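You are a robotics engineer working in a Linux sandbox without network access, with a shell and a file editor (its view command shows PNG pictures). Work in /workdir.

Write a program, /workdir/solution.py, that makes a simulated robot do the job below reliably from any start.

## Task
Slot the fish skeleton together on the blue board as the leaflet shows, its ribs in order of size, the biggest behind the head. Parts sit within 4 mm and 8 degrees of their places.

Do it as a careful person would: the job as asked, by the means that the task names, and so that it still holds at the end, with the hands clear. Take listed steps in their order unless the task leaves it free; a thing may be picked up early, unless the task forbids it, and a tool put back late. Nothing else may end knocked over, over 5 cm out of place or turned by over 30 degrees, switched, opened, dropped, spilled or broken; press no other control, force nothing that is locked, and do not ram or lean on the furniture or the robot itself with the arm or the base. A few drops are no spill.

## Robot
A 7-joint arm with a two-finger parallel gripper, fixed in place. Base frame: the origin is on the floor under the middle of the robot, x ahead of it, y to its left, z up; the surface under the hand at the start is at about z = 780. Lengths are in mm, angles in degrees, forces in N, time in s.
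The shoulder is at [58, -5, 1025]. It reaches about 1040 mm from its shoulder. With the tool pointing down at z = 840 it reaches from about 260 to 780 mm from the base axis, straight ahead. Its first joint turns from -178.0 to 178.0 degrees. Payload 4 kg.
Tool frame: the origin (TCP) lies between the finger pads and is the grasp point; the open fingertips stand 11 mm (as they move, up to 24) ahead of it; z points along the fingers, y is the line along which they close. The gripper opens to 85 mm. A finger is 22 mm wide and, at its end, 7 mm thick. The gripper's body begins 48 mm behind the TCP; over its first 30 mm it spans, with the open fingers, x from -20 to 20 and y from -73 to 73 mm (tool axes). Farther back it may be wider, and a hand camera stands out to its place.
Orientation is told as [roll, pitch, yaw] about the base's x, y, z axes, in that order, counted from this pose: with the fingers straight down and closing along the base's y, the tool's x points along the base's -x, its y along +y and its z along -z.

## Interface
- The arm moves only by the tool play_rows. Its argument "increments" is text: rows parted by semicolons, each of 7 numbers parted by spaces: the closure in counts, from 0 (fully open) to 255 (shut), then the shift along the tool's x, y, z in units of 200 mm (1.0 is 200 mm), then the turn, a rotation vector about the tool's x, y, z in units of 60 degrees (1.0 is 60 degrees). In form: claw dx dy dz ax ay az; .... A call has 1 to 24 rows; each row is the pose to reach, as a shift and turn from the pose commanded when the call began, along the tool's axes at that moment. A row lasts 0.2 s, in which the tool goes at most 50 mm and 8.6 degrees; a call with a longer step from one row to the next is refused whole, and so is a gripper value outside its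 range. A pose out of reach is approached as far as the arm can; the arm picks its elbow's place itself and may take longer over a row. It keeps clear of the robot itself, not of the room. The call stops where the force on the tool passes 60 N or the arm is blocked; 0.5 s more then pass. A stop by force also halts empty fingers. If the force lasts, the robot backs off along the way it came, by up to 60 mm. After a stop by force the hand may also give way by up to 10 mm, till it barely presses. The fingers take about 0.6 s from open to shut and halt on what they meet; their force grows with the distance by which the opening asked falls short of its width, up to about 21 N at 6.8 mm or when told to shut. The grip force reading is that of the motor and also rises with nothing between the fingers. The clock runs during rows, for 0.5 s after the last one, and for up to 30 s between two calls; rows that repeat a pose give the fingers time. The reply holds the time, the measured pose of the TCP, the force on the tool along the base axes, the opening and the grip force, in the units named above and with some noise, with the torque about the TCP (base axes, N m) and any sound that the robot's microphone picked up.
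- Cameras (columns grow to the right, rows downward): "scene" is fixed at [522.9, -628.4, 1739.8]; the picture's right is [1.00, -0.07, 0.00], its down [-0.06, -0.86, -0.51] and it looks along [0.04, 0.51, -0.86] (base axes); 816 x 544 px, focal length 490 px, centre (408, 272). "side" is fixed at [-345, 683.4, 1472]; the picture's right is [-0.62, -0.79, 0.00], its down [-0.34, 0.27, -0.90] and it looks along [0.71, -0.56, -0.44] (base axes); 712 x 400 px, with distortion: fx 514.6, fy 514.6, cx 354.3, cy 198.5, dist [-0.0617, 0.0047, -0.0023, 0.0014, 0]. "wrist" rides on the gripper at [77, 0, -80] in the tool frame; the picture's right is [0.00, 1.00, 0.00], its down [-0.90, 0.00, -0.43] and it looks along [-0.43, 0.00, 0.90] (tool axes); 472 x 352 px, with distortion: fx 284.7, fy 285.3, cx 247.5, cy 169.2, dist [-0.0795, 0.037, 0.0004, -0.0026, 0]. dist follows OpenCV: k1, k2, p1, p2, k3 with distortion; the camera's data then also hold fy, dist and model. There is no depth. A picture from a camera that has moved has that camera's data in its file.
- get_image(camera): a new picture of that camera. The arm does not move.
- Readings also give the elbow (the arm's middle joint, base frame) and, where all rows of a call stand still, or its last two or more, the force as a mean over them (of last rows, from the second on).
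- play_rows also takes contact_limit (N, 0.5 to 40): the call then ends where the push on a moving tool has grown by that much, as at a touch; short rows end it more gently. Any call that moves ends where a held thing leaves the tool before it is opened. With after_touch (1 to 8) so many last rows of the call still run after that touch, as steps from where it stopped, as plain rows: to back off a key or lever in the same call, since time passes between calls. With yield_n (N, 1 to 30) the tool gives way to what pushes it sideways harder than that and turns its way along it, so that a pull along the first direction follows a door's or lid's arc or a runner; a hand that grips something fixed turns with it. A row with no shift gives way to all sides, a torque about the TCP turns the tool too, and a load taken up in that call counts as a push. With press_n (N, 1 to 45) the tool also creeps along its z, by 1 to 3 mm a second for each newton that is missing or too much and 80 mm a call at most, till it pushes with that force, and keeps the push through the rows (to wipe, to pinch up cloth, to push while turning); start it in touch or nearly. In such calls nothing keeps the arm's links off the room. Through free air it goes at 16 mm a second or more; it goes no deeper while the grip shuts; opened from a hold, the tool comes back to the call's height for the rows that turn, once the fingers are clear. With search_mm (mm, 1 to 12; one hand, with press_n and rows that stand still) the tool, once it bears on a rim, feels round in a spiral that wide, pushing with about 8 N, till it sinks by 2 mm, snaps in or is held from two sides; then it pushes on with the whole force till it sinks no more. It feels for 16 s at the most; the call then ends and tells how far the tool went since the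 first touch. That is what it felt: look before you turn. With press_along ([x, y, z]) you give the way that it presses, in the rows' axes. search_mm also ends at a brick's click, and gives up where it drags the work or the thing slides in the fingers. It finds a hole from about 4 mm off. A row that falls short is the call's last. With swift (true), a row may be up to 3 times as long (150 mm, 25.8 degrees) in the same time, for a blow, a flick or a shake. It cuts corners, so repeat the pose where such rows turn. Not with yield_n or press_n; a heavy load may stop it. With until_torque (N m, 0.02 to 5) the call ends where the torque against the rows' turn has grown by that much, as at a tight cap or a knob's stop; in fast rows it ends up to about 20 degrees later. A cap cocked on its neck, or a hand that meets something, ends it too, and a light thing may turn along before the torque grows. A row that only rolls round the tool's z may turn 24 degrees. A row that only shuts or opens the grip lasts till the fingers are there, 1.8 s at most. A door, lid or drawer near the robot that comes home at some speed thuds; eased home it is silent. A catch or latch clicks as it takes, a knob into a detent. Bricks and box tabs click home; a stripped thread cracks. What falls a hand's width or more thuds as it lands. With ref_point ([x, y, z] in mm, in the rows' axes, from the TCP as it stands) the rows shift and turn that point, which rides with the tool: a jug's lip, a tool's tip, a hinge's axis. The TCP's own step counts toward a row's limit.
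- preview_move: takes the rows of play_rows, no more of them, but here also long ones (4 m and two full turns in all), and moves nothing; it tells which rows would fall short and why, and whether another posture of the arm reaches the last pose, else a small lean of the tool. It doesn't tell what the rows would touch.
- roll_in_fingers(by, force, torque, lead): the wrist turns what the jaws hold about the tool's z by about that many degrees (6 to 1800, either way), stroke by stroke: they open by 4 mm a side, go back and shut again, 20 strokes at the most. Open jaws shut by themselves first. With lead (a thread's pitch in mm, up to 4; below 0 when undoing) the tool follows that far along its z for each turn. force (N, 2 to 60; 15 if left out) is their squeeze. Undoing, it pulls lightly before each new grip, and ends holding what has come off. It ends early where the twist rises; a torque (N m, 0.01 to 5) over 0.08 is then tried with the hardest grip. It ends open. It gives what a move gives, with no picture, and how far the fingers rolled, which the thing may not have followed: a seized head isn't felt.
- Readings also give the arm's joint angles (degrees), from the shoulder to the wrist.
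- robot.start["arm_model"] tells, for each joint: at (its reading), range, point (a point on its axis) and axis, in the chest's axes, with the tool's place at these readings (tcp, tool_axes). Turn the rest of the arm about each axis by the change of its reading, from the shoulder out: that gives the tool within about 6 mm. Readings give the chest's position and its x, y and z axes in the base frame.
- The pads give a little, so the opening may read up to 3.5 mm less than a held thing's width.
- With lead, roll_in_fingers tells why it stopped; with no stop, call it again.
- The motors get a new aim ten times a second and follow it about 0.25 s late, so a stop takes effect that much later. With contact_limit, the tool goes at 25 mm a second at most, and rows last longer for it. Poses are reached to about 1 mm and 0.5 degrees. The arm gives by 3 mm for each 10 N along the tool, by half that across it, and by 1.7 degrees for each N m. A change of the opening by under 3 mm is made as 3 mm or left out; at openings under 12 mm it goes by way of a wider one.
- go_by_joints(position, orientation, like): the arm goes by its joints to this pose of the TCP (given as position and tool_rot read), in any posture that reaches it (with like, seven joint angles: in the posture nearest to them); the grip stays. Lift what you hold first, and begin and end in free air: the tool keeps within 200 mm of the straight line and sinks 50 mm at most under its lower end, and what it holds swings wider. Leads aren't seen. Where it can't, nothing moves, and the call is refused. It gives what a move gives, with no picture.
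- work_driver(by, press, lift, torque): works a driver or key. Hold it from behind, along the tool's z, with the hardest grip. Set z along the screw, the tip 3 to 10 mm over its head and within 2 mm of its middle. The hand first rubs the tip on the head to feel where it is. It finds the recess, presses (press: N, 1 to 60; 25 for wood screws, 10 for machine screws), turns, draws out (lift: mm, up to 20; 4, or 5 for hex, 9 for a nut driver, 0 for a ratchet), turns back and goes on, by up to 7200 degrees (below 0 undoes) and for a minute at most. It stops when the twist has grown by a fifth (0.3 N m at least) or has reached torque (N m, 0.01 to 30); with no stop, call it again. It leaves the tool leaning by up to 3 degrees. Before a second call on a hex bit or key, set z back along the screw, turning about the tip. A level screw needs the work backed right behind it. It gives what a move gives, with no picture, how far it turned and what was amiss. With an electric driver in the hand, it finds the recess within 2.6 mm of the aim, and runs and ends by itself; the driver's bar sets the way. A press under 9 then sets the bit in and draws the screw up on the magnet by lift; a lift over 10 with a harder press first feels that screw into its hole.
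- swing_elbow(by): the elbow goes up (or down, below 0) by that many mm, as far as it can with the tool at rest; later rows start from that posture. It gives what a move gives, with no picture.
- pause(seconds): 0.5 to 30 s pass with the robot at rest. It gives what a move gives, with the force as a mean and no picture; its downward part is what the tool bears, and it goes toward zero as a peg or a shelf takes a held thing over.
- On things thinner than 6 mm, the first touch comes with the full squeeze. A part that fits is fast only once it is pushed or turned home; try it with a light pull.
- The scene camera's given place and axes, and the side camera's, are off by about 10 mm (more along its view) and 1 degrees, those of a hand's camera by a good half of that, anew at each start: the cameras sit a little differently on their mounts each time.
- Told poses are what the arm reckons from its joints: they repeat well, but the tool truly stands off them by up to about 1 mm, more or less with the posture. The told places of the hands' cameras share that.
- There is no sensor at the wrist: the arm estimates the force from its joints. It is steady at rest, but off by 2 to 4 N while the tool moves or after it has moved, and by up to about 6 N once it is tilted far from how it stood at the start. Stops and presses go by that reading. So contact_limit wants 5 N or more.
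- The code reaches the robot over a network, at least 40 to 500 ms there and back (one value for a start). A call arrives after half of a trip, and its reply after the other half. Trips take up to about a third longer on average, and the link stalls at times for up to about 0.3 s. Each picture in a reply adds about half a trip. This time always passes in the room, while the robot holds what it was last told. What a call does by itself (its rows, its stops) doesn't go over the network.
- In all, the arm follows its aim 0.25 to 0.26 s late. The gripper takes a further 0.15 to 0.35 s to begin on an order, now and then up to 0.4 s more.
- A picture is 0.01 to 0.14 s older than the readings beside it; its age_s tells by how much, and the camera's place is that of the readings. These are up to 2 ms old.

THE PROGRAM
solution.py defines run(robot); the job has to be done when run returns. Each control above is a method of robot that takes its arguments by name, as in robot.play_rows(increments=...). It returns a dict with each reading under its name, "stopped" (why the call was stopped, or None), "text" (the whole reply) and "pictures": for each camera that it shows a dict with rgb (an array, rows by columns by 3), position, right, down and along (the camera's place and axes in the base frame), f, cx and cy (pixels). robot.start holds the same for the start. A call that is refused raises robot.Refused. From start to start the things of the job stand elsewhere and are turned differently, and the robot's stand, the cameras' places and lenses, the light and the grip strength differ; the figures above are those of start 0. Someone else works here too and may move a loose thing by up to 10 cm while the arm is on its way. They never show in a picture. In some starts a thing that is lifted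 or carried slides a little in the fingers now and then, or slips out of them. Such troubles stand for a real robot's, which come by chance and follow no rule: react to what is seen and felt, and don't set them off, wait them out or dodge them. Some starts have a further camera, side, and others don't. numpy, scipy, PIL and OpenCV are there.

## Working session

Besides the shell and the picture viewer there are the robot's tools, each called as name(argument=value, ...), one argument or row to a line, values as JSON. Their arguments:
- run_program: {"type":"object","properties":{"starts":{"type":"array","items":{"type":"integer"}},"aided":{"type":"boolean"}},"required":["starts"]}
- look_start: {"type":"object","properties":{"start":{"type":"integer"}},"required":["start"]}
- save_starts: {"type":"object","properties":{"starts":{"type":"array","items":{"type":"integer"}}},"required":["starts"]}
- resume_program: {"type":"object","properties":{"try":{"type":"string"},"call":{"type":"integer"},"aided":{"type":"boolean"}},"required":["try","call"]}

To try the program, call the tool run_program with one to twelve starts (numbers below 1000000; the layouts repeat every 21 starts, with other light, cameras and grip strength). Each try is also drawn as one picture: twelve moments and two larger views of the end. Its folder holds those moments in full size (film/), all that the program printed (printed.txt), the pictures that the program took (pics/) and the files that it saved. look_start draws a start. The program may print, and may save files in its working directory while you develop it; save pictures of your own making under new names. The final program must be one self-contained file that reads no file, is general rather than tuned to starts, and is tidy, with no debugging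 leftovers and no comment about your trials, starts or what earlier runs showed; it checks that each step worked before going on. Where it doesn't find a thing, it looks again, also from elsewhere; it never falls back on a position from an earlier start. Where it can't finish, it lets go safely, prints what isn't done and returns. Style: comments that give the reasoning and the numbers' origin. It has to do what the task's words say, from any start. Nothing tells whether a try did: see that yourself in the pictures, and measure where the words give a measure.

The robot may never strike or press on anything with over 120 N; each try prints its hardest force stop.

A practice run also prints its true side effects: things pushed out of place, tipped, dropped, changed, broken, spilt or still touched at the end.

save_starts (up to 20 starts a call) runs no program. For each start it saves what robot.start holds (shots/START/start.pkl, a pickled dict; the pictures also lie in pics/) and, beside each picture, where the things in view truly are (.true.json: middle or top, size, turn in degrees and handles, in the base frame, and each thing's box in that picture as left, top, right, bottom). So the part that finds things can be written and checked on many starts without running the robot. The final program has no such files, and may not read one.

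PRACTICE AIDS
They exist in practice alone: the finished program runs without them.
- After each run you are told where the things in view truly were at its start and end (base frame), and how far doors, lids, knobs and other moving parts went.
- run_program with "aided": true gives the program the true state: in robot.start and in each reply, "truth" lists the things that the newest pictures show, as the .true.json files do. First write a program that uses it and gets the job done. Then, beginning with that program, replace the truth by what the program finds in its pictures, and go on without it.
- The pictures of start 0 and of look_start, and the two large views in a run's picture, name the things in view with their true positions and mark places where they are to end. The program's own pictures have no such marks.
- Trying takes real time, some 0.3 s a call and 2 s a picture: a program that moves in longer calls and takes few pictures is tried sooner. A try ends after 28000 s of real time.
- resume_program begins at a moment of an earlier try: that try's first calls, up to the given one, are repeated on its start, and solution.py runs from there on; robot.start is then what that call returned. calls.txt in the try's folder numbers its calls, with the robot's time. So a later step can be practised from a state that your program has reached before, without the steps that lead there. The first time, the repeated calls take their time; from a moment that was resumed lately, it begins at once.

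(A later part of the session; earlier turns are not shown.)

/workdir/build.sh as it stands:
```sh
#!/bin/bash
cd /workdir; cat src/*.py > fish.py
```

```bash
cd /workdir && cat src/60_job.py; cat dev/sum.sh dev/replay.py dev/ov.py; ls runs | tail -30
```

```text
# ---------------------------------------------------------------- the job

class Job:
    def __init__(self, robot):
        self.robot, self.arm = robot, Arm(robot)
        self.scene = Scene(robot, self.arm)
        self.grip = None        # by which the held part was taken
        self.random = np.random.default_rng(0)

    def come_over(self, base, tool, opening=None):
        """Travels to above a pose, which is given on the base, and makes sure of the base from there."""
        scene, old = self.scene, base.place
        scene.go(base.place @ tool, opening, stay_up=True)
        # A hand that leans far doesn't have the base in sight.
        if base is not scene.table and (base.place @ tool @ CAMERA)[2, 2] < -0.55 and not scene.follow(base, scene.snap()):
            scene.find_again(base)
            if length((inverse(old) @ base.place)[:3, 3]) > 10 or abs(wrap(yaw_of(old) - yaw_of(base.place))) > 3:
                raise Moved
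            scene.go(base.place @ tool, opening, stay_up=True)
        goal = base.place @ tool
        self.arm.move(self.arm.within_reach(not_below(goal, self.arm.aim[2, 3])))
        if not self.arm.feel(self.arm.within_reach(goal), 8, 8):
            raise Trouble("the hand met something on its way down")

    def pick(self, part, planner, grip, across, opening):
        arm, scene, base = self.arm, self.scene, part.base
        on_base = part.seat @ turned_about(grip.pivot if across else UP, (across, 0, 0)) @ grip.tool
        self.come_over(base, on_base @ pose((0, 0, -BACK)), opening)
        tool = base.place @ on_base
        if grip.by_faces:
            reached = arm.feel(tool, 8, 8)
        else:
            # The part is too thin to trust its height to a picture: feel for what it lies on.
            normal = part.place[:3, 1] * np.sign(part.place[2, 1])
            forward = (tip_at(grip.width) - tip_at(opening)) * tool[:3, 2]
            reached = arm.feel(pose(forward + 4 * normal) @ tool, 5, 8)
            touched = reached and not arm.feel(pose(forward - 4 * normal) @ tool, 1, 6)
            bed = (arm.tool[:3, 3] - tool[:3, 3] - forward) @ normal + 0.6 if touched else -2
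            note("bed", reached, touched, bed)
            if reached:
                tool = pose(bed * normal) @ tool
                arm.move(tool)
        if not reached:
            raise Trouble("the fingers met something beside the %s" % part.name)
        arm.grip(0)
        note("gripped", arm.width, grip.width, arm.reply["wrist_force"])
        # The pads give by up to 3.5 mm, and a part that is taken aslant holds them apart.
        if not arm.holding or abs(arm.width - grip.width) > 4.5:
            arm.grip(opening)
            raise Trouble("the fingers didn't get the %s" % part.name)
        if grip.by_faces:
            # The pads square and centre the part; within its own plane it stays as it stood.
            error = inverse(tool) @ arm.tool
            held = grip.tool @ pose(error[:3, 3] * [1, 0, 1], turn_of(error) * [0, 1, 0])
        else:
            held = inverse(part.place) @ arm.tool
            held = held @ pose((0, (inverse(held) @ grip.tool)[1, 3], 0))
        out = raised(pose(planner.swung(grip, across, tool)[:3, 3] - tool[:3, 3]) @ arm.aim, SLOT_DEPTH)
        part.put(None, inverse(held))
        scene.held, self.grip = part, grip
        arm.move(arm.within_reach(out), arm.within_reach(raised(out, 12)), step=6)

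    def look_in_hand(self, part):
        """Measures a part that is held by its edges, where the camera has its face before it."""
        scene, arm = self.scene, self.arm
        scene.go(arm.aim, stay_up=True)
        view = scene.snap()
        view.hand.pop()
        place = arm.tool @ part.seat
        if abs(place[:3, 1] @ (view.camera[:3, 3] - place[:3, 3])) > 60:
            place, quality = scene.refine(part, place, [view], 9, (3, 4, 2, 6, 3, 3))
            note("in hand", (inverse(arm.tool @ part.seat) @ place)[:3, 3], turn_of(inverse(arm.tool @ part.seat) @ place), quality)
            if quality >= GOOD_FIT:
                part.seat = inverse(arm.tool) @ place

    def insert(self, part, base, seat, depth):
        """Lowers the held part into a seat, which it enters `depth` mm above."""
        arm, scene, by_faces = self.arm, self.scene, self.grip.by_faces

        def goal(height, aside=0.0):
            return raised(base.place @ seat @ pose((0, aside, 0)) @ inverse(part.seat), height)

        def short():
            """How far the part would be over its seat if it hadn't slid in the fingers."""
            return arm.tool[2, 3] - goal(0)[2, 3]

        def sink(aside=0.0):
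            arm.feel(goal(depth - 6, aside), 2.5 if by_faces else 1.2, 6)
            note("entered", aside, short(), arm.reply["wrist_force"], bool(arm.reply["stopped"]))
            if short() < depth - 3:
                arm.feel(goal(-2, aside), 4 if by_faces else 2, 8)
                note("pushed", short(), arm.reply["wrist_force"], bool(arm.reply["stopped"]))

        def press(force, **options):
            arm.play([arm.aim] * (3 if options else 6), press_n=force, press_along=(-arm.aim[2, :3]).tolist(), **options)
            note("searched" if options else "pressed", short(), arm.reply["wrist_force"])

        self.come_over(base, inverse(base.place) @ goal(depth + 18))
        if by_faces:
            scene.follow(base, scene.snap(), 4)
        arm.move(goal(depth + 15))
        sink()
        # Up to 8 mm short, it is home and has slid in the fingers. Beyond, it may as well be on the rim.
        if depth == SLOT_DEPTH and short() > 8:
            # A touch beside the slot tells where its foot is.
            over = short() + SLOT_DEPTH + 3
            arm.move(goal(over), goal(over, 8), step=8)
            if arm.feel(goal(depth - 6, 8), 2.5 if by_faces else 1.2, 6):
                raise Trouble("the %s's foot isn't where it should be" % part.name)
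            note("gauged", short() - depth)
            part.seat = inverse(arm.tool) @ raised(arm.tool @ part.seat, depth - short())
            # The slot leaves 0.3 mm a side, less than the arm is good for, so it is tried to and fro.
            for aside in (0, 0.7, -0.7, 1.4, -1.4, 0.3, -0.3, 2.1, -2.1, 2.8, -2.8, 3.5, -3.5)[:7 if by_faces else None]:
                arm.move(raised(arm.aim, 3), goal(depth + 3, aside), step=8)
                sink(aside)
                if short() < depth - 3:
                    break
        for _ in range(2):
            if by_faces and short() > (3 if part.plate is SPINE else 8):
                before = short()
                press(7, search_mm=4)
                if short() > before - 2:
                    break
        if by_faces and short() > 1:
            press(10)
        # A rib or the backbone can't fall once it is this far down, and a look will tell the rest.
        if short() > (8 if depth == SLOT_DEPTH else 16):
            arm.move(arm.within_reach(raised(arm.aim, depth + 10)), step=10)
            raise Trouble("the %s didn't go home" % part.name)
        self.let_go(base, seat)
        scene.inspect(base, [part])

    def let_go(self, base, seat):
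        self.arm.grip(Planner.release(self.grip))
        self.scene.held.put(base, seat)
        self.scene.held = None
        self.arm.move(self.arm.within_reach(self.arm.aim @ pose((0, 0, -BACK))), step=12)

    def lay_down(self, part, planner):
        """Puts the held part on free table."""
        tool = planner.free_spot(self.grip, inverse(part.seat))
        note("lay down", tool[:3, 3], tool[:3, 2])
        self.come_over(self.scene.table, raised(tool, 25))
        self.arm.feel(raised(tool, -15), 2, 6)
        self.let_go(None, self.arm.tool @ part.seat)

    def drag(self, part, tool, shift):
        """Slides the part along under the shut fingertips."""
        arm = self.arm
        self.come_over(self.scene.table, tool @ pose((0, 0, -BACK)), 0)
        arm.feel(raised(tool, 6), 5, 6)
        arm.feel(raised(tool, -10), 1.5, 6)
        note("on it", arm.tool[:3, 3] - tool[:3, 3], arm.reply["wrist_force"])
        start, count = arm.aim, int(length(shift) / 4) + 1
        for first in range(0, count, 24):
            left = shift * (1 - first / count)
            rows = [pose(left * k / (count - first)) @ arm.aim for k in range(1, min(count - first, 24) + 1)]
            arm.play(rows, press_n=6, press_along=(-arm.aim[2, :3]).tolist())
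        note("dragged", arm.tool[:3, 3] - start[:3, 3], arm.reply["wrist_force"])
        part.put(None, pose(shift) @ part.place)
        arm.move(raised(arm.aim, 5), raised(arm.aim, 5) @ pose((0, 0, -BACK)), step=12)
        self.scene.review()

    def advance(self, part, due, failures):
        """One move that brings the part nearer to its seat; tells whether there was any."""
        scene = self.scene
        planner = Planner(scene, part, due, self.random if failures else None)
        if scene.held is None:
            if part.base is scene.strip:
                scene.find_again(scene.strip)
            plan = planner.pick()
            if plan is None:
                plan = planner.drag() if part.base is scene.table else None
                if plan is not None:
                    self.drag(part, *plan)
                return plan is not None
            self.pick(part, planner, *plan)
            if not self.grip.by_faces:
                self.look_in_hand(part)
        target = planner.target(self.grip, inverse(part.seat))
        if target is None or failures % 3 == 2:
            self.lay_down(part, planner)
        else:
            self.insert(part, *target[1:])
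        return True

    def place(self, part):
        """Works on a part until it is in its seat; tells whether it is."""
        scene, failures = self.scene, 0
        for _ in range(14):
            try:
                if part in scene.lost:
                    scene.seek()
                if scene.is_placed(part) or part in scene.lost:
                    break
                if not self.advance(scene.held or part, scene.held in (None, part), failures):
                    # Other fallen parts may be in the way.
                    others = sorted((p for p in scene.table.parts if p is not part), key=lambda p: length(p.middle - part.middle))
                    if not any(self.advance(other, False, failures) for other in others):
                        break
            except Moved:
                pass
            except Trouble as trouble:
                note("TROUBLE", trouble)
                failures += not isinstance(trouble, Slipped)
                self.recover(trouble)
        return scene.is_placed(part)

    def recover(self, trouble):
        """Backs off after a step that failed and, with the hand empty, looks at everything again."""
        arm, scene = self.arm, self.scene
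        if isinstance(trouble, Slipped):
            fallen = arm.tool @ scene.held.seat
            scene.held.put(None, raised(fallen, BASE_Z - apply(fallen, scene.held.plate.middle)[2]))
            scene.held, arm.holding = None, False
        elif scene.held is None:
            arm.move(arm.within_reach(arm.aim @ pose((0, 0, -BACK))), step=12)
        scene.go(arm.aim, stay_up=True)
        if scene.held is None:
            arm.grip(FULLY_OPEN)
            scene.review()

    def run(self):
        scene = self.scene
        self.arm.take_posture()
        scene.explore()
        for part in scene.parts:
            if not self.place(part):
                note("GAVE UP", part.name)
                if part.plate in (PROP, SPINE):
                    break
        scene.inspect(scene.board, scene.board.parts)
        note("NOT DONE", [part.name for part in scene.parts if not scene.is_placed(part)])
        self.arm.grip(FULLY_OPEN)


def note(*items):
    pass


def run(robot):
    Job(robot).run()
#!/bin/bash
# summary of a batch
for d in /workdir/runs/$1_start*; do echo "== $(basename $d) $(tail -1 $d/notes.txt)"; grep -E "${2:-IN HAND|MOVED|searched|left the|TROUBLE|DROPPED|found again|Error|Trouble}" $d/notes.txt | cut -c1-${3:-190}; done
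import sys; sys.path.insert(0,'/workdir'); sys.path.insert(0,'/workdir/dev')
import pickle, numpy as np
np.set_printoptions(precision=2,suppress=True,linewidth=200)
class End(BaseException): pass
class Replay:
    Refused=type('Refused',(Exception,),{})
    def __init__(s,run):
        s.L=pickle.load(open(f'/workdir/runs/{run}/log.pkl','rb')); s.n=0
        if s.L[0][1]=='start': s.start=s.L.pop(0)[3]
        else: s.start=pickle.load(open('/workdir/shots/%s/start.pkl'%run.split('start')[1],'rb'))
    def __getattr__(s,k):
        def g(**kw):
            if s.n>=len(s.L) or s.L[s.n][1]!=k: raise End()
            s.n+=1; s.o=s.L[s.n-1][3]; return s.o
        return g
from fish import *
def overlay(view,bodies,sc=3,others=(),col=(255,0,255)):
    im=cv2.resize(view.rgb,None,fx=sc,fy=sc,interpolation=cv2.INTER_CUBIC)
    e=Edges(view,bodies,others)
    for p in e.pixels: cv2.circle(im,tuple(np.round(((p+0.5)*sc-0.5)*16).astype(int)),12,col,-1,cv2.LINE_AA,4)
    return im
def quick(v,bodies,B,others=(),wins=(4,3,2,1.5)):
    for win in wins:
        e=Edges(v,[(p,B@m) for p,m in bodies],[(p,B@m) for p,m in others],reach=win); o,w=e.peaks(np.zeros(len(e.points)),win)
        mo=lambda y:B@flat(y[0],y[1],0,y[2])@inverse(B)
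        y=least_squares(lambda y:(e.moved(mo(y))-o)*np.sqrt(w),np.zeros(3),loss='cauchy',f_scale=win/4).x; B=mo(y)@B
    return B
def planeview(v,m,ur,vr,s,outline=None):
    side=np.sign(apply(inverse(m),v.camera[:3,3])[1])*3
    U,V=np.meshgrid(np.arange(ur[0],ur[1],1/s),np.arange(vr[1],vr[0],-1/s))
    q=v.project(apply(m,np.dstack([U,U*0+side,V]))).astype(np.float32)
    im=cv2.remap(v.rgb,q[...,0],q[...,1],cv2.INTER_CUBIC)
    if outline is not None:
        cv2.polylines(im,[np.round(np.c_[outline[:,0]-ur[0],vr[1]-outline[:,1]]*s*16).astype(np.int32)],True,(255,0,255),1,cv2.LINE_AA,4)
    return im
005_start3
006_start3
007_start2
007_start3
008_start3
009_start3
010_start2
011_start2
012_start0
012_start1
012_start11
012_start15
012_start3
012_start4
012_start5
012_start6
013_start0
014_start0
015_start10
015_start12
015_start13
015_start14
015_start16
015_start17
015_start18
015_start19
015_start20
015_start7
015_start8
015_start9
```

```bash
cd /workdir && ./build.sh && python -c "import fish" && echo ok
```

```text
ok
```

run_program(
  starts=[19,12,9,11],
  aided=true,
)

```text
start 19: the program ran to its end; ended at 735 s after 330 calls; force stops 0; side effects: none; picture: runs/016_start19/film.png
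truly, at the start (base frame, mm): fish backbone middle [718.0, 61.0, 838.0], turned -96.0 degrees; fish rib middle [465.0, 431.0, 833.0], turned -79.0 degrees; fish rib middle [472.0, 394.0, 855.0], turned -79.0 degrees; fish rib middle [479.0, 357.0, 819.0], turned -79.0 degrees; fish rib middle [487.0, 319.0, 842.0], turned -79.0 degrees; fish rib middle [494.0, 282.0, 828.0], turned -79.0 degrees; forked prop middle [551.0, 417.0, 829.0], turned -79.0 degrees; plywood seaweed middle [567.0, 333.0, 821.0], turned -79.0 degrees; fish rib middle [673.0, -277.0, 846.0], turned -105.0 degrees; fish rib middle [663.0, -313.0, 823.0], turned -105.0 degrees; fish rib middle [653.0, -350.0, 851.0], turned -105.0 degrees; fish rib middle [643.0, -387.0, 837.0], turned -105.0 degrees; forked prop middle [749.0, -310.0, 829.0], turned -105.0 degrees; plywood seaweed middle [727.0, -392.0, 821.0], turned -105.0 degrees; slotted block middle [511.0, 363.0, 789.0], turned -79.0 degrees; blue display board middle [582.0, 0.0, 789.0], turned -90.0 degrees
truly, at the end (base frame, mm): fish backbone middle [580.0, 6.0, 879.0], turned -90.0 degrees; fish rib middle [581.0, -28.0, 878.0], turned -90.0 degrees; fish rib middle [580.0, 107.0, 878.0], turned -90.0 degrees; fish rib middle [581.0, -109.0, 878.0], turned -90.0 degrees; fish rib middle [580.0, 26.0, 878.0], turned -90.0 degrees; fish rib middle [581.0, -55.0, 878.0], turned -90.0 degrees; forked prop middle [581.0, -157.0, 829.0], turned -90.0 degrees; plywood seaweed middle [529.0, -74.0, 821.0], turned 91.0 degrees; fish rib middle [580.0, 53.0, 878.0], turned -90.0 degrees; fish rib middle [581.0, -82.0, 878.0], turned -90.0 degrees; fish rib middle [580.0, 80.0, 878.0], turned -90.0 degrees; fish rib middle [581.0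, -1.0, 878.0], turned -90.0 degrees; forked prop middle [579.0, 159.0, 829.0], turned -90.0 degrees; plywood seaweed middle [632.0, 77.0, 821.0], turned 90.0 degrees; blue display board middle [580.0, 1.0, 789.0], turned -90.0 degrees; grooved strip middle [717.0, 57.0, 789.0], turned -96.0 degrees

start 12: the program ran to its end; ended at 2224 s after 933 calls; force stops 0; side effects: none; picture: runs/016_start12/film.png
truly, at the start (base frame, mm): fish backbone middle [758.0, -90.0, 838.0], turned -94.0 degrees; fish rib middle [608.0, 358.0, 833.0], turned -120.0 degrees; fish rib middle [589.0, 325.0, 855.0], turned -120.0 degrees; fish rib middle [570.0, 292.0, 819.0], turned -120.0 degrees; fish rib middle [551.0, 259.0, 842.0], turned -120.0 degrees; fish rib middle [532.0, 227.0, 828.0], turned -120.0 degrees; forked prop middle [663.0, 290.0, 829.0], turned -120.0 degrees; plywood seaweed middle [621.0, 216.0, 821.0], turned -120.0 degrees; fish rib middle [585.0, -392.0, 846.0], turned -128.0 degrees; fish rib middle [562.0, -422.0, 823.0], turned -128.0 degrees; fish rib middle [539.0, -452.0, 851.0], turned -128.0 degrees; fish rib middle [516.0, -482.0, 837.0], turned -128.0 degrees; forked prop middle [643.0, -451.0, 829.0], turned -128.0 degrees; plywood seaweed middle [591.0, -519.0, 821.0], turned -128.0 degrees; blue display board middle [582.0, -100.0, 789.0], turned -90.0 degrees; slotted block middle [597.0, 276.0, 789.0], turned -120.0 degrees
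truly, at the end (base frame, mm): fish backbone middle [583.0, -96.0, 879.0], turned -90.0 degrees; fish rib middle [582.0, -129.0, 878.0], turned -90.0 degrees; fish rib middle [583.0, 5.0, 878.0], turned -90.0 degrees; fish rib middle [555.0, 184.0, 801.0], turned -133.0 degrees; fish rib middle [583.0, -76.0, 878.0], turned -90.0 degrees; fish rib middle [583.0, -156.0, 878.0], turned -90.0 degrees; forked prop middle [582.0, 58.0, 829.0], turned -90.0 degrees; plywood seaweed middle [530.0, -175.0, 821.0], turned 90.0 degrees; fish rib middle [583.0, -49.0, 878.0], turned -90.0 degrees; fish rib middle [583.0, -183.0, 878.0], turned -90.0 degrees; fish rib middle [583.0, -22.0, 878.0], turned -90.0 degrees; fish rib middle [583.0, -103.0, 878.0], turned -89.0 degrees; forked prop middle [582.0, -258.0, 829.0], turned -90.0 degrees; plywood seaweed middle [697.0, -1.0, 783.0], turned -102.0 degrees; slotted block middle [597.0, 276.0, 789.0], turned -120.0 degrees; blue display board middle [582.0, -100.0, 789.0], turned -90.0 degrees
CRASH Trouble('the arm stopped on its way: out of reach')

start 9: the program ran to its end; ended at 683 s after 317 calls; force stops 0; side effects: none; picture: runs/016_start9/film.png
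truly, at the start (base frame, mm): fish backbone middle [763.0, 11.0, 838.0], turned -81.0 degrees; fish rib middle [513.0, 379.0, 833.0], turned -111.0 degrees; fish rib middle [499.0, 344.0, 855.0], turned -111.0 degrees; fish rib middle [486.0, 309.0, 819.0], turned -111.0 degrees; fish rib middle [472.0, 273.0, 842.0], turned -111.0 degrees; fish rib middle [458.0, 238.0, 828.0], turned -111.0 degrees; forked prop middle [578.0, 321.0, 829.0], turned -111.0 degrees; plywood seaweed middle [548.0, 242.0, 821.0], turned -111.0 degrees; fish rib middle [583.0, -381.0, 846.0], turned -56.0 degrees; fish rib middle [604.0, -413.0, 823.0], turned -56.0 degrees; fish rib middle [626.0, -444.0, 851.0], turned -56.0 degrees; fish rib middle [647.0, -475.0, 837.0], turned -56.0 degrees; forked prop middle [657.0, -345.0, 829.0], turned -56.0 degrees; plywood seaweed middle [705.0, -415.0, 821.0], turned -56.0 degrees; blue display board middle [582.0, -50.0, 789.0], turned -90.0 degrees; slotted block middle [515.0, 297.0, 789.0], turned -111.0 degrees
truly, at the end (base frame, mm): fish backbone middle [582.0, -45.0, 879.0], turned -90.0 degrees; fish rib middle [582.0, -79.0, 878.0], turned -90.0 degrees; fish rib middle [583.0, 56.0, 878.0], turned -90.0 degrees; fish rib middle [582.0, -160.0, 878.0], turned -90.0 degrees; fish rib middle [583.0, -25.0, 878.0], turned -90.0 degrees; fish rib middle [582.0, -106.0, 878.0], turned -90.0 degrees; forked prop middle [582.0, 108.0, 829.0], turned -90.0 degrees; plywood seaweed middle [530.0, -125.0, 821.0], turned 90.0 degrees; fish rib middle [583.0, 2.0, 878.0], turned -90.0 degrees; fish rib middle [582.0, -133.0, 878.0], turned -90.0 degrees; fish rib middle [583.0, 29.0, 878.0], turned -90.0 degrees; fish rib middle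 [582.0, -52.0, 878.0], turned -90.0 degrees; forked prop middle [582.0, -208.0, 829.0], turned -90.0 degrees; plywood seaweed middle [634.0, 25.0, 821.0], turned 90.0 degrees; blue display board middle [582.0, -50.0, 789.0], turned -90.0 degrees; grooved strip middle [763.0, 6.0, 789.0], turned -81.0 degrees

start 11: the program ran to its end; ended at 2985 s after 1271 calls; force stops 0; side effects: none; picture: runs/016_start11/film.png
truly, at the start (base frame, mm): fish backbone middle [726.0, 23.0, 838.0], turned -83.0 degrees; fish rib middle [550.0, 438.0, 833.0], turned -72.0 degrees; fish rib middle [562.0, 402.0, 855.0], turned -72.0 degrees; fish rib middle [574.0, 366.0, 819.0], turned -72.0 degrees; fish rib middle [585.0, 329.0, 842.0], turned -72.0 degrees; fish rib middle [597.0, 293.0, 828.0], turned -72.0 degrees; forked prop middle [637.0, 434.0, 829.0], turned -72.0 degrees; plywood seaweed middle [664.0, 353.0, 821.0], turned -72.0 degrees; fish rib middle [669.0, -286.0, 846.0], turned -111.0 degrees; fish rib middle [656.0, -321.0, 823.0], turned -111.0 degrees; fish rib middle [642.0, -357.0, 851.0], turned -111.0 degrees; fish rib middle [629.0, -393.0, 837.0], turned -111.0 degrees; forked prop middle [742.0, -326.0, 829.0], turned -111.0 degrees; plywood seaweed middle [712.0, -406.0, 821.0], turned -111.0 degrees; slotted block middle [604.0, 376.0, 789.0], turned -72.0 degrees
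truly, at the end (base frame, mm): fish backbone middle [582.0, 5.0, 879.0], turned -90.0 degrees; fish rib middle [582.0, -29.0, 878.0], turned -90.0 degrees; fish rib middle [582.0, 106.0, 878.0], turned -90.0 degrees; fish rib middle [582.0, -110.0, 878.0], turned -90.0 degrees; fish rib middle [582.0, 25.0, 878.0], turned -90.0 degrees; fish rib middle [582.0, -56.0, 878.0], turned -90.0 degrees; forked prop middle [582.0, -158.0, 829.0], turned -90.0 degrees; plywood seaweed middle [530.0, -75.0, 821.0], turned 90.0 degrees; fish rib middle [534.0, -456.0, 783.0], turned 9.0 degrees; fish rib middle [582.0, -83.0, 878.0], turned -90.0 degrees; fish rib middle [465.0, -406.0, 783.0], turned 116.0 degrees; fish rib middle [582.0, -2.0, 878.0], turned -90.0 degrees; forked prop middle [582.0, 158.0, 829.0], turned -90.0 degrees; plywood seaweed middle [634.0, 75.0, 821.0], turned -90.0 degrees; blue display board middle [582.0, 0.0, 789.0], turned -90.0 degrees; grooved strip middle [726.0, 18.0, 789.0], turned -83.0 degrees
```

```bash
cd /workdir && dev/sum.sh 016 "IN HAND|MOVED|searched|left the|TROUBLE|FOUND|not found|drag|lay down|GAVE|NOT DONE|Error|Trouble|gauged" 230 | head -150
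```

```text
== 016_start11 real time 2372 s, cpu 330 s
   [104] TRUTH MOVED fish rib 122 [ 669. -286.  846.] -111.0 -> [ 710. -302.  827.] -111.0 tilt 79
   [104] TRUTH MOVED fish rib 77 [ 656. -321.  823.] -111.0 -> [ 658. -323.  824.] -110.0 tilt 2
   [104] TRUTH MOVED fish rib 131 [ 642. -357.  851.] -111.0 -> [ 669. -367.  845.] -109.0 tilt 35
   [104] TRUTH MOVED fish rib 104 [ 629. -393.  837.] -111.0 -> [ 632. -394.  837.] -111.0 tilt 1
   [104] TRUTH MOVED slotted block [ 679. -351.  789.] -111.0 -> [ 681. -351.  789.] -110.0 tilt 0
   [105] TRUTH MOVED fish rib 122 [ 710. -302.  827.] -111.0 -> [ 705. -300.  824.] -111.0 tilt 93
   [105] TRUTH MOVED fish rib 77 [ 658. -323.  824.] -110.0 -> [ 656. -322.  823.] -110.0 tilt 0
   [105] TRUTH MOVED fish rib 131 [ 669. -367.  845.] -109.0 -> [ 682. -372.  825.] -109.0 tilt 93
   [108] TRUTH IN HAND plywood seaweed [-2.91 -1.99 35.08] -> [-3.39  0.56 35.24] yaw -90.0 tilt 0
   [146] TRUTH IN HAND fish rib 140 [-0.57 -0.19 73.2 ] -> [-1.82  0.05 80.71] yaw -90.0 tilt 1
[165 337s] TROUBLE the fingers didn't get the rib 2
[194 396s] FOUND rib 3 [ 700.11 -299.75  817.74] [ 705.3  -303.37  815.63] [ 0.93 -0.36 -0.07] [-0.36 -0.93 -0.04] (0.52, 0.48, 0.42, 0.48, 0.70, 0.58, 0.49, 0.37)
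[205 422s] FOUND rib 2 [ 675.37 -366.19  826.14] [ 685.42 -369.49  817.28] [ 0.95 -0.32 -0.06] [-0.32 -0.95  0.03] (0.74, 0.41, 0.45, 0.47)
[213 451s] lay down [ 471.16 -419.13  871.24] [ 0.61  0.35 -0.71]
   [220] TRUTH MOVED fish rib 131 [ 493. -374.  821.] 28.0 -> [ 487. -386.  783.] 117.0 tilt 90
[230 493s] FOUND rib 2 [ 487.13 -385.45  796.19] [ 487.15 -385.19  782.  ] [ 0.29  0.96 -0.01] [-0.01  0.01  1.  ] (0.96, 0.97, 0.97, 0.33)
[230 493s] drag rib 2 [ 487.15 -385.19  809.  ] [ 0. -0. -1.] [-25.   0.   0.] 18
   [234] TRUTH IN HAND fish rib 131 [-0.32  0.62 61.9 ] -> [-1.12  0.77 31.5 ] yaw 117.0 tilt 90
   [235] TRUTH IN HAND fish rib 131 [-1.12  0.77 31.5 ] -> [-0.55  0.94 26.9 ] yaw 124.0 tilt 90
[236 514s] dragged [-23.5  -1.4   0. ] (2.50, 1.50, 5.50)
   [237] TRUTH IN HAND fish rib 131 [-0.55  0.94 26.9 ] -> [ 1.05  1.94 63.31] yaw 128.0 tilt 90
[260 562s] FOUND rib 2 [ 463.34 -380.84  835.17] [ 463.13 -384.95  782.12] [ 0.25  0.97 -0.  ] [0. 0. 1.] (0.95, 0.19, 0.23, 0.27, 0.25, 0.21, 0.16, 0.14)
[271 589s] FOUND rib 3 [ 671.61 -276.48  822.  ] [ 704.44 -299.98  822.91] [ 0.93 -0.35 -0.06] [-0.35 -0.93 -0.  ] (0.94, 0.18, 0.14, 0.21)
[271 589s] drag rib 2 [ 463.13 -384.95  809.12] [ 0. -0. -1.] [-19.15  16.07   0.  ] 18
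   [275] TRUTH IN HAND fish rib 131 [ 0.99  0.78 62.1 ] -> [ 0.74  0.79 32.1 ] yaw 128.0 tilt 90
   [276] TRUTH IN HAND fish rib 131 [ 0.74  0.79 32.1 ] -> [ 0.85  1.45 26.6 ] yaw 156.0 tilt 90
[277 610s] dragged [-17.3  14.2   0. ] (1.90, -0.30, 6.40)
   [278] TRUTH IN HAND fish rib 131 [ 0.85  1.45 26.6 ] -> [ 2.48  0.68 63.11] yaw 131.0 tilt 90
[298 651s] FOUND rib 2 [ 445.26 -365.07  836.36] [ 445.13 -369.23  782.45] [ 0.19  0.98 -0.  ] [-0.  0.  1.] (0.98, 0.27, 0.43, 0.44, 0.21, 0.17, 0.19, 0.13)
[309 677s] FOUND rib 3 [ 644.39 -372.44  917.31] [ 704.56 -299.67  823.06] [ 0.93 -0.35 -0.06] [-0.35 -0.94 -0.01] (0.94, 0.22, 0.24, 0.20)
[309 677s] drag rib 2 [ 445.13 -369.23  809.45] [-0. -0. -1.] [23.49 -8.55  0.  ] 18
   [313] TRUTH IN HAND fish rib 131 [ 1.17 -0.1  62.1 ] -> [ 1.35  0.23 31.7 ] yaw 131.0 tilt 90
   [314] TRUTH IN HAND fish rib 131 [ 1.35  0.23 31.7 ] -> [ 1.48  0.05 26.6 ] yaw 52.0 tilt 90
   [315] TRUTH IN HAND fish rib 131 [ 1.48  0.05 26.6 ] -> [-1.79  0.65 26.61] yaw 21.0 tilt 90
[315 699s] dragged [23.3 -9.1  0. ] (-5.20, 2.30, 7.40)
   [316] TRUTH IN HAND fish rib 131 [-1.79  0.65 26.61] -> [-1.55  0.73 63.11] yaw 124.0 tilt 90
[342 756s] FOUND rib 2 [ 467.07 -372.87  834.57] [ 466.2  -376.5   782.35] [ 0.31  0.95 -0.01] [-0.    0.01  1.  ] (0.95, 0.26, 0.18, 0.17, 0.24, 0.23, 0.28, 0.22)
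[353 783s] FOUND rib 3 [ 678.97 -277.46  822.6 ] [ 704.   -299.69  822.89] [ 0.93 -0.36 -0.06] [-0.36 -0.93 -0.  ] (0.92, 0.08, 0.34, 0.19)
[353 783s] drag rib 2 [ 466.2  -376.5   809.35] [-0.  0. -1.] [ 19.15 -16.07   0.  ] 18
   [358] TRUTH IN HAND fish rib 131 [ 0.31 -1.22 62.3 ] -> [ 0.96 -0.51 32.1 ] yaw 124.0 tilt 90
   [359] TRUTH IN HAND fish rib 131 [ 0.96 -0.51 32.1 ] -> [ 0.95 -0.29 26.7 ] yaw 122.0 tilt 90
   [360] TRUTH IN HAND fish rib 131 [ 0.95 -0.29 26.7 ] -> [-1.9   1.04 26.6 ] yaw -177.0 tilt 90
[360 807s] dragged [ 19.2 -16.8  -0.1] (-3.80, 3.20, 6.20)
   [361] TRUTH IN HAND fish rib 131 [-1.9   1.04 26.6 ] -> [-2.   1.1 64.5] yaw 117.0 tilt 90
[384 854s] FOUND rib 2 [ 484.96 -385.89  834.23] [ 483.8 -389.6  782.1] [ 0.43  0.9  -0.  ] [0.01 0.   1.  ] (0.97, 0.36, 0.31, 0.23, 0.41, 0.23, 0.29, 0.34)
[395 880s] FOUND rib 3 [ 682.03 -279.57  824.86] [ 704.23 -299.81  822.85] [ 0.93 -0.36 -0.06] [-0.36 -0.93 -0.01] (0.94, 0.18, 0.36, 0.19)
[395 880s] drag rib 2 [ 483.8 -389.6  809.1] [-0. -0. -1.] [-23.49  -8.55   0.  ] 18
   [399] TRUTH IN HAND fish rib 131 [ 0.72  0.85 61.7 ] -> [ 0.25  1.24 32.1 ] yaw 117.0 tilt 90
   [400] TRUTH IN HAND fish rib 131 [ 0.25  1.24 32.1 ] -> [ 0.41  0.87 26.7 ] yaw 90.0 tilt 90
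[401 902s] dragged [-22.   -9.1  -0.2] (1.30, 2.50, 7.10)
   [402] TRUTH IN HAND fish rib 131 [ 0.41  0.87 26.7 ] -> [ 0.98  0.59 63.3 ] yaw 116.0 tilt 90
[425 951s] FOUND rib 2 [ 461.25 -392.91  835.43] [ 460.75 -397.71  782.12] [ 0.44  0.9  -0.  ] [0. 0. 1.] (0.96, 0.25, 0.22, 0.38, 0.40, 0.26, 0.26, 0.32)
[436 978s] FOUND rib 3 [ 645.02 -372.76  911.12] [ 704.62 -299.84  822.86] [ 0.93 -0.35 -0.06] [-0.36 -0.93 -0.01] (0.91, 0.13, 0.21, 0.12)
[436 978s] drag rib 2 [ 460.75 -397.71  809.12] [-0.  0. -1.] [-23.49  -8.55   0.  ] 18
   [441] TRUTH IN HAND fish rib 131 [ 0.81 -0.61 61.7 ] -> [ 1.06 -0.26 32.1 ] yaw 116.0 tilt 90
   [442] TRUTH IN HAND fish rib 131 [ 1.06 -0.26 32.1 ] -> [ 0.65  0.15 26.8 ] yaw 114.0 tilt 90
[443 1003s] dragged [-21.   -8.5   0. ] (3.10, 1.10, 4.60)
   [444] TRUTH IN HAND fish rib 131 [ 0.65  0.15 26.8 ] -> [ 0.9  -0.59 63.6 ] yaw 117.0 tilt 90
[467 1053s] FOUND rib 2 [ 438.66 -401.5   835.04] [ 437.81 -405.84  782.15] [ 0.43  0.9  -0.  ] [0. 0. 1.] (0.96, 0.36, 0.31, 0.34, 0.30, 0.21, 0.20, 0.16)
[489 1103s] FOUND rib 3 [ 646.96 -373.5   916.  ] [ 704.34 -299.9   822.85] [ 0.93 -0.36 -0.06] [-0.36 -0.93 -0.  ] (0.93, 0.23, 0.21, 0.25)
[489 1103s] drag rib 2 [ 437.81 -405.84  809.15] [-0. -0. -1.] [  4.34 -24.62   0.  ] 18
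   [493] TRUTH IN HAND fish rib 131 [ 0.23  0.89 61.6 ] -> [ 0.56  1.32 31.3 ] yaw 117.0 tilt 90
   [494] TRUTH IN HAND fish rib 131 [ 0.56  1.32 31.3 ] -> [ 0.05  0.84 26.9 ] yaw 118.0 tilt 90
[495 1125s] dragged [  5.1 -23.5  -0.4] (-2.60, 4.00, 5.50)
   [496] TRUTH IN HAND fish rib 131 [ 0.05  0.84 26.9 ] -> [-0.04 -0.68 63.5 ] yaw 117.0 tilt 90
[522 1181s] FOUND rib 2 [ 443.33 -425.43  834.92] [ 442.42 -429.15  782.01] [ 0.43  0.9  -0.  ] [0. 0. 1.] (0.97, 0.37, 0.22, 0.15, 0.28, 0.21, 0.24, 0.21)
[533 1207s] FOUND rib 3 [ 648.34 -372.75  915.86] [ 704.3  -299.87  822.6 ] [ 0.93 -0.35 -0.06] [-0.35 -0.93 -0.  ] (0.95, 0.18, 0.24, 0.16)
[533 1207s] drag rib 2 [ 442.42 -429.15  809.01] [-0. -0. -1.] [12.5  21.65  0.  ] 18
   [538] TRUTH IN HAND fish rib 131 [ 0.88 -0.03 61.1 ] -> [ 0.91 -0.03 31.8 ] yaw 117.0 tilt 90
   [539] TRUTH IN HAND fish rib 131 [ 0.91 -0.03 31.8 ] -> [ 1.35 -0.06 26.4 ] yaw 35.0 tilt 90
[540 1231s] dragged [12.4 17.6  0. ] (-3.30, -2.50, 6.10)
   [541] TRUTH IN HAND fish rib 131 [ 1.35 -0.06 26.4 ] -> [ 1.08  0.84 62.7 ] yaw 117.0 tilt 90
[561 1273s] FOUND rib 2 [ 455.85 -402.88  835.39] [ 454.7  -408.27  782.32] [ 0.43  0.9  -0.  ] [-0.    0.01  1.  ] (0.97, 0.34, 0.28, 0.26, 0.33, 0.29, 0.25, 0.24)
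[572 1299s] FOUND rib 3 [ 640.99 -373.88  912.86] [ 704.84 -299.92  823.02] [ 0.93 -0.35 -0.06] [-0.35 -0.94 -0.01] (0.90, 0.26, 0.11, 0.31)
[572 1299s] drag rib 2 [ 454.7  -408.27  809.32] [-0.  0. -1.] [-19.15 -16.07   0.  ] 18
   [577] TRUTH IN HAND fish rib 131 [ 0.64 -0.88 61.6 ] -> [ 0.03 -0.45 32.1 ] yaw 117.0 tilt 90
   [578] TRUTH IN HAND fish rib 131 [ 0.03 -0.45 32.1 ] -> [ 0.62 -0.21 26.6 ] yaw 107.0 tilt 90
[579 1324s] dragged [-16.  -14.9  -0.1] (3.40, 4.30, 6.40)
   [580] TRUTH IN HAND fish rib 131 [ 0.62 -0.21 26.6 ] -> [-0.38 -1.34 62.9 ] yaw 115.0 tilt 90
[603 1375s] FOUND rib 2 [ 437.36 -419.35  835.07] [ 436.41 -424.02  781.86] [ 0.45  0.89 -0.  ] [0. 0. 1.] (0.96, 0.27, 0.26, 0.31, 0.21, 0.25, 0.27, 0.17)
[614 1401s] FOUND rib 3 [ 646.17 -372.92  917.  ] [ 704.37 -299.78  823.02] [ 0.93 -0.36 -0.06] [-0.36 -0.93 -0.01] (0.94, 0.22, 0.14, 0.24)
[614 1401s] drag rib 2 [ 436.41 -424.02  808.86] [ 0. -0. -1.] [12.5  21.65  0.  ] 18
   [618] TRUTH IN HAND fish rib 131 [-0.5   0.76 61.6 ] -> [-0.76  0.59 31.7 ] yaw 115.0 tilt 90
   [619] TRUTH IN HAND fish rib 131 [-0.76  0.59 31.7 ] -> [-0.51  0.44 26.7 ] yaw 80.0 tilt 90
[620 1422s] dragged [12.7 19.4 -0.1] (-4.00, -0.70, 7.60)
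   [621] TRUTH IN HAND fish rib 131 [-0.51  0.44 26.7 ] -> [-1.05 -0.3  63.2 ] yaw 115.0 tilt 90
[641 1465s] FOUND rib 2 [ 449.06 -397.33  835.87] [ 447.68 -402.36  782.09] [ 0.45  0.89 -0.  ] [ 0.01 -0.    1.  ] (0.96, 0.38, 0.24, 0.37, 0.30, 0.28, 0.16, 0.22)
[652 1492s] FOUND rib 3 [ 641.29 -373.79  911.4 ] [ 704.97 -300.01  822.64] [ 0.93 -0.35 -0.06] [-0.36 -0.93 -0.01] (0.90, 0.21, 0.14, 0.19)
[652 1492s] drag rib 2 [ 447.68 -402.36  809.09] [-0. -0. -1.] [  4.34 -24.62   0.  ] 18
   [657] TRUTH IN HAND fish rib 131 [ 0.48  0.2  61.6 ] -> [ 0.93  0.3  31.6 ] yaw 115.0 tilt 90
   [658] TRUTH IN HAND fish rib 131 [ 0.93  0.3  31.6 ] -> [ 0.62  0.22 26.9 ] yaw 102.0 tilt 90
[659 1516s] dragged [  5.4 -23.8  -0.6] (-1.50, 5.50, 7.30)
   [660] TRUTH IN HAND fish rib 131 [ 0.62  0.22 26.9 ] -> [ 0.2   0.22 62.4 ] yaw 116.0 tilt 90
[683 1567s] FOUND rib 2 [ 453.15 -421.8   834.02] [ 451.89 -425.82  782.31] [ 0.44  0.9  -0.  ] [0. 0. 1.] (0.97, 0.26, 0.18, 0.20, 0.63, 0.26, 0.24, 0.29)
[694 1594s] FOUND rib 3 [ 669.93 -279.13  823.56] [ 704.29 -299.86  823.12] [ 0.93 -0.36 -0.06] [-0.36 -0.93 -0.01] (0.96, 0.14, 0.32, 0.27)
[694 1594s] drag rib 2 [ 451.89 -425.82  809.31] [-0. -0. -1.] [12.5  21.65  0.  ] 18
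   [698] TRUTH IN HAND fish rib 131 [ 1.09  0.97 61.4 ] -> [ 0.86  1.35 32.2 ] yaw 116.0 tilt 90
   [699] TRUTH IN HAND fish rib 131 [ 0.86  1.35 32.2 ] -> [ 0.54  0.95 26.5 ] yaw 110.0 tilt 90
[700 1618s] dragged [12.9 19.9  0. ] (-4.00, -0.80, 5.60)
   [701] TRUTH IN HAND fish rib 131 [ 0.54  0.95 26.5 ] -> [ 1.34  1.55 62.4 ] yaw 116.0 tilt 90
[724 1665s] FOUND rib 2 [ 465.28 -399.61  835.58] [ 464.25 -405.14  782.1 ] [ 0.44  0.9  -0.  ] [0. 0. 1.] (0.96, 0.28, 0.39, 0.39, 0.36, 0.21, 0.33, 0.27)
[735 1693s] FOUND rib 3 [ 642.27 -373.31  913.4 ] [ 704.84 -299.65  823.06] [ 0.93 -0.36 -0.06] [-0.36 -0.93 -0.02] (0.91, 0.27, 0.19, 0.25)
[735 1693s] GAVE UP rib 2
   [741] TRUTH MOVED fish rib 122 [ 705. -300.  824.] -111.0 -> [ 705. -300.  849.] -111.0 tilt 93
[741 1714s] lay down [ 472.55 -494.07  841.25] [-0.   -0.71 -0.71]
   [742] TRUTH MOVED fish rib 122 [ 705. -300.  849.] -111.0 -> [ 503. -481. 1010.] 146.0 tilt 97
   [743] TRUTH MOVED fish rib 122 [ 503. -481. 1010.] 146.0 -> [ 426. -527.  996.] 90.0 tilt 113
   [745] TRUTH MOVED fish rib 122 [ 426. -527.  996.] 90.0 -> [ 426. -527.  833.] 90.0 tilt 113
   [746] TRUTH MOVED fish rib 122 [ 426. -527.  833.] 90.0 -> [ 426. -527.  809.] 92.0 tilt 110
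   [747] TRUTH MOVED fish rib 122 [ 426. -527.  809.] 92.0 -> [ 435. -527.  783.] -20.0 tilt 90
[758 1755s] FOUND rib 3 [ 433.79 -525.46  795.64] [ 434.98 -526.25  781.89] [-0.97 -0.23 -0.  ] [-0.01  0.    1.  ] (1.00, 1.00, 1.00, 0.34)
[758 1755s] drag rib 3 [ 434.98 -526.25  808.89] [-0. -0. -1.] [25.  0.  0.] 18
   [762] TRUTH IN HAND fish rib 122 [ 0.67  0.36 61.5 ] -> [ 0.57  0.57 31.4 ] yaw -20.0 tilt 90
   [763] TRUTH IN HAND fish rib 122 [ 0.57  0.57 31.4 ] -> [ 0.62 -0.68 26.4 ] yaw -140.0 tilt 90
[764 1778s] dragged [23.4 -1.2  0.1] (-6.30, 1.80, 7.50)
   [765] TRUTH IN HAND fish rib 122 [ 0.62 -0.68 26.4 ] -> [ 0.24  1.48 63.1 ] yaw 9.0 tilt 90
[788 1827s] FOUND rib 3 [ 465.59 -400.3   834.2 ] [ 458.05 -528.03  781.41] [-0.97 -0.23  0.01] [0.01 0.   1.  ] (0.97, 0.34, 0.41, 0.38, 0.97, 0.36, 0.39, 0.31)
[788 1827s] FOUND rib 2 [ 465.59 -400.3   834.2 ] [ 464.37 -405.13  781.92] [ 0.44  0.9  -0.  ] [0. 0. 1.] (0.97, 0.41, 0.38, 0.32)
[788 1827s] drag rib 3 [ 458.05 -528.03  808.41] [-0. -0. -1.] [25.  0.  0.] 18
   [792] TRUTH IN HAND fish rib 122 [-0.17 -0.93 60.6 ] -> [-0.51 -0.72 31.3 ] yaw 9.0 tilt 90
   [793] TRUTH IN HAND fish rib 122 [-0.51 -0.72 31.3 ] -> [-0.53 -0.98 26.7 ] yaw -54.0 tilt 90
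[794 1857s] dragged [23.4 -1.9  0. ] (-4.90, 1.10, 5.00)
   [795] TRUTH IN HAND fish rib 122 [-0.53 -0.98 26.7 ] -> [-0.31  0.13 62.8 ] yaw 9.0 tilt 90
[818 1906s] FOUND rib 3 [ 465.39 -400.21  835.1 ] [ 482.46 -529.05  781.37] [-0.97 -0.23  0.01] [0.01 0.01 1.  ] (0.96, 0.35, 0.37, 0.21, 0.98, 0.38, 0.24, 0.26)
[818 1906s] FOUND rib 2 [ 465.39 -400.21  835.1 ] [ 464.39 -405.15  782.15] [ 0.44  0.9  -0.  ] [0. 0. 1.] (0.96, 0.35, 0.37, 0.21)
[818 1906s] drag rib 3 [ 482.46 -529.05  808.37] [-0. -0. -1.] [25.  0.  0.] 18
   [822] TRUTH IN HAND fish rib 122 [-0.73 -0.43 61.  ] -> [-0.75 -0.84 31.1 ] yaw 9.0 tilt 90
   [823] TRUTH IN HAND fish rib 122 [-0.75 -0.84 31.1 ] -> [-0.75 -0.85 26.6 ] yaw -151.0 tilt 90
[824 1934s] dragged [24.2 -1.8  0.2] (-4.60, 0.70, 5.50)
   [825] TRUTH IN HAND fish rib 122 [-0.75 -0.85 26.6 ] -> [-1.66  1.57 62.7 ] yaw 9.0 tilt 90
[848 1982s] FOUND rib 3 [ 465.17 -400.15  835.03] [ 505.42 -529.33  781.28] [-0.97 -0.23  0.  ] [0.   0.01 1.  ] (0.96, 0.26, 0.36, 0.27, 0.96, 0.39, 0.22, 0.20)
[848 1982s] FOUND rib 2 [ 465.17 -400.15  835.03] [ 464.15 -405.09  781.94] [ 0.44  0.9  -0.  ] [0.01 0.   1.  ] (0.96, 0.26, 0.36, 0.27)
[848 1982s] drag rib 3 [ 505.42 -529.33  808.28] [-0. -0. -1.] [25.  0.  0.] 18
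   [852] TRUTH IN HAND fish rib 122 [ 0.19 -0.28 60.6 ] -> [ 0.11 -0.07 31.2 ] yaw 9.0 tilt 90
   [853] TRUTH IN HAND fish rib 122 [ 0.11 -0.07 31.2 ] -> [ 0.28 -0.35 26.5 ] yaw -164.0 tilt 90
[854 2011s] dragged [23.7 -2.   0.1] (-5.40, 0.70, 5.30)
   [855] TRUTH IN HAND fish rib 122 [ 0.28 -0.35 26.5 ] -> [-0.92  1.6  61.1 ] yaw 9.0 tilt 90
[878 2059s] FOUND rib 3 [ 465.06 -400.37  834.88] [ 528.71 -529.51  782.01] [-0.97 -0.23  0.  ] [-0.    0.01  1.  ] (0.97, 0.31, 0.36, 0.26, 0.97, 0.25, 0.21, 0.21)
[878 2059s] FOUND rib 2 [ 465.06 -400.37  834.88] [ 464.26 -405.24  782.13] [ 0.44  0.9  -0.  ] [0. 0. 1.] (0.97, 0.31, 0.36, 0.26)
[878 2059s] drag rib 3 [ 528.71 -529.51  809.01] [-0. -0. -1.] [25.  0.  0.] 18
   [882] TRUTH IN HAND fish rib 122 [-0.58 -0.6  62.1 ] -> [-0.25 -0.48 31.7 ] yaw 9.0 tilt 90
   [883] TRUTH IN HAND fish rib 122 [-0.25 -0.48 31.7 ] -> [-0.2  -0.55 26.7 ] yaw -134.0 tilt 90
   [884] TRUTH IN HAND fish rib 122 [-0.2  -0.55 26.7 ] -> [-2.13  1.14 26.59] yaw -64.0 tilt 90
[884 2086s] dragged [23.3 -1.8 -0.1] (-4.00, 1.30, 4.70)
   [885] TRUTH IN HAND fish rib 122 [-2.13  1.14 26.59] -> [-2.17  2.26 61.47] yaw 9.0 tilt 90
[908 2135s] FOUND rib 3 [ 465.24 -400.4   834.53] [ 551.2  -530.3   781.27] [-0.97 -0.23  0.  ] [0.   0.01 1.  ] (0.96, 0.34, 0.31, 0.34, 0.99, 0.35, 0.16, 0.20)
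[908 2135s] FOUND rib 2 [ 465.24 -400.4   834.53] [ 464.25 -405.14  782.26] [ 0.44  0.9  -0.01] [0. 0. 1.] (0.96, 0.34, 0.31, 0.34)
[908 2135s] drag rib 3 [ 551.2  -530.3   808.27] [-0. -0. -1.] [19.15 16.07  0.  ] 10
   [912] TRUTH IN HAND fish rib 122 [-2.06 -0.46 61.48] -> [-1.27 -0.19 31.5 ] yaw 9.0 tilt 90
```

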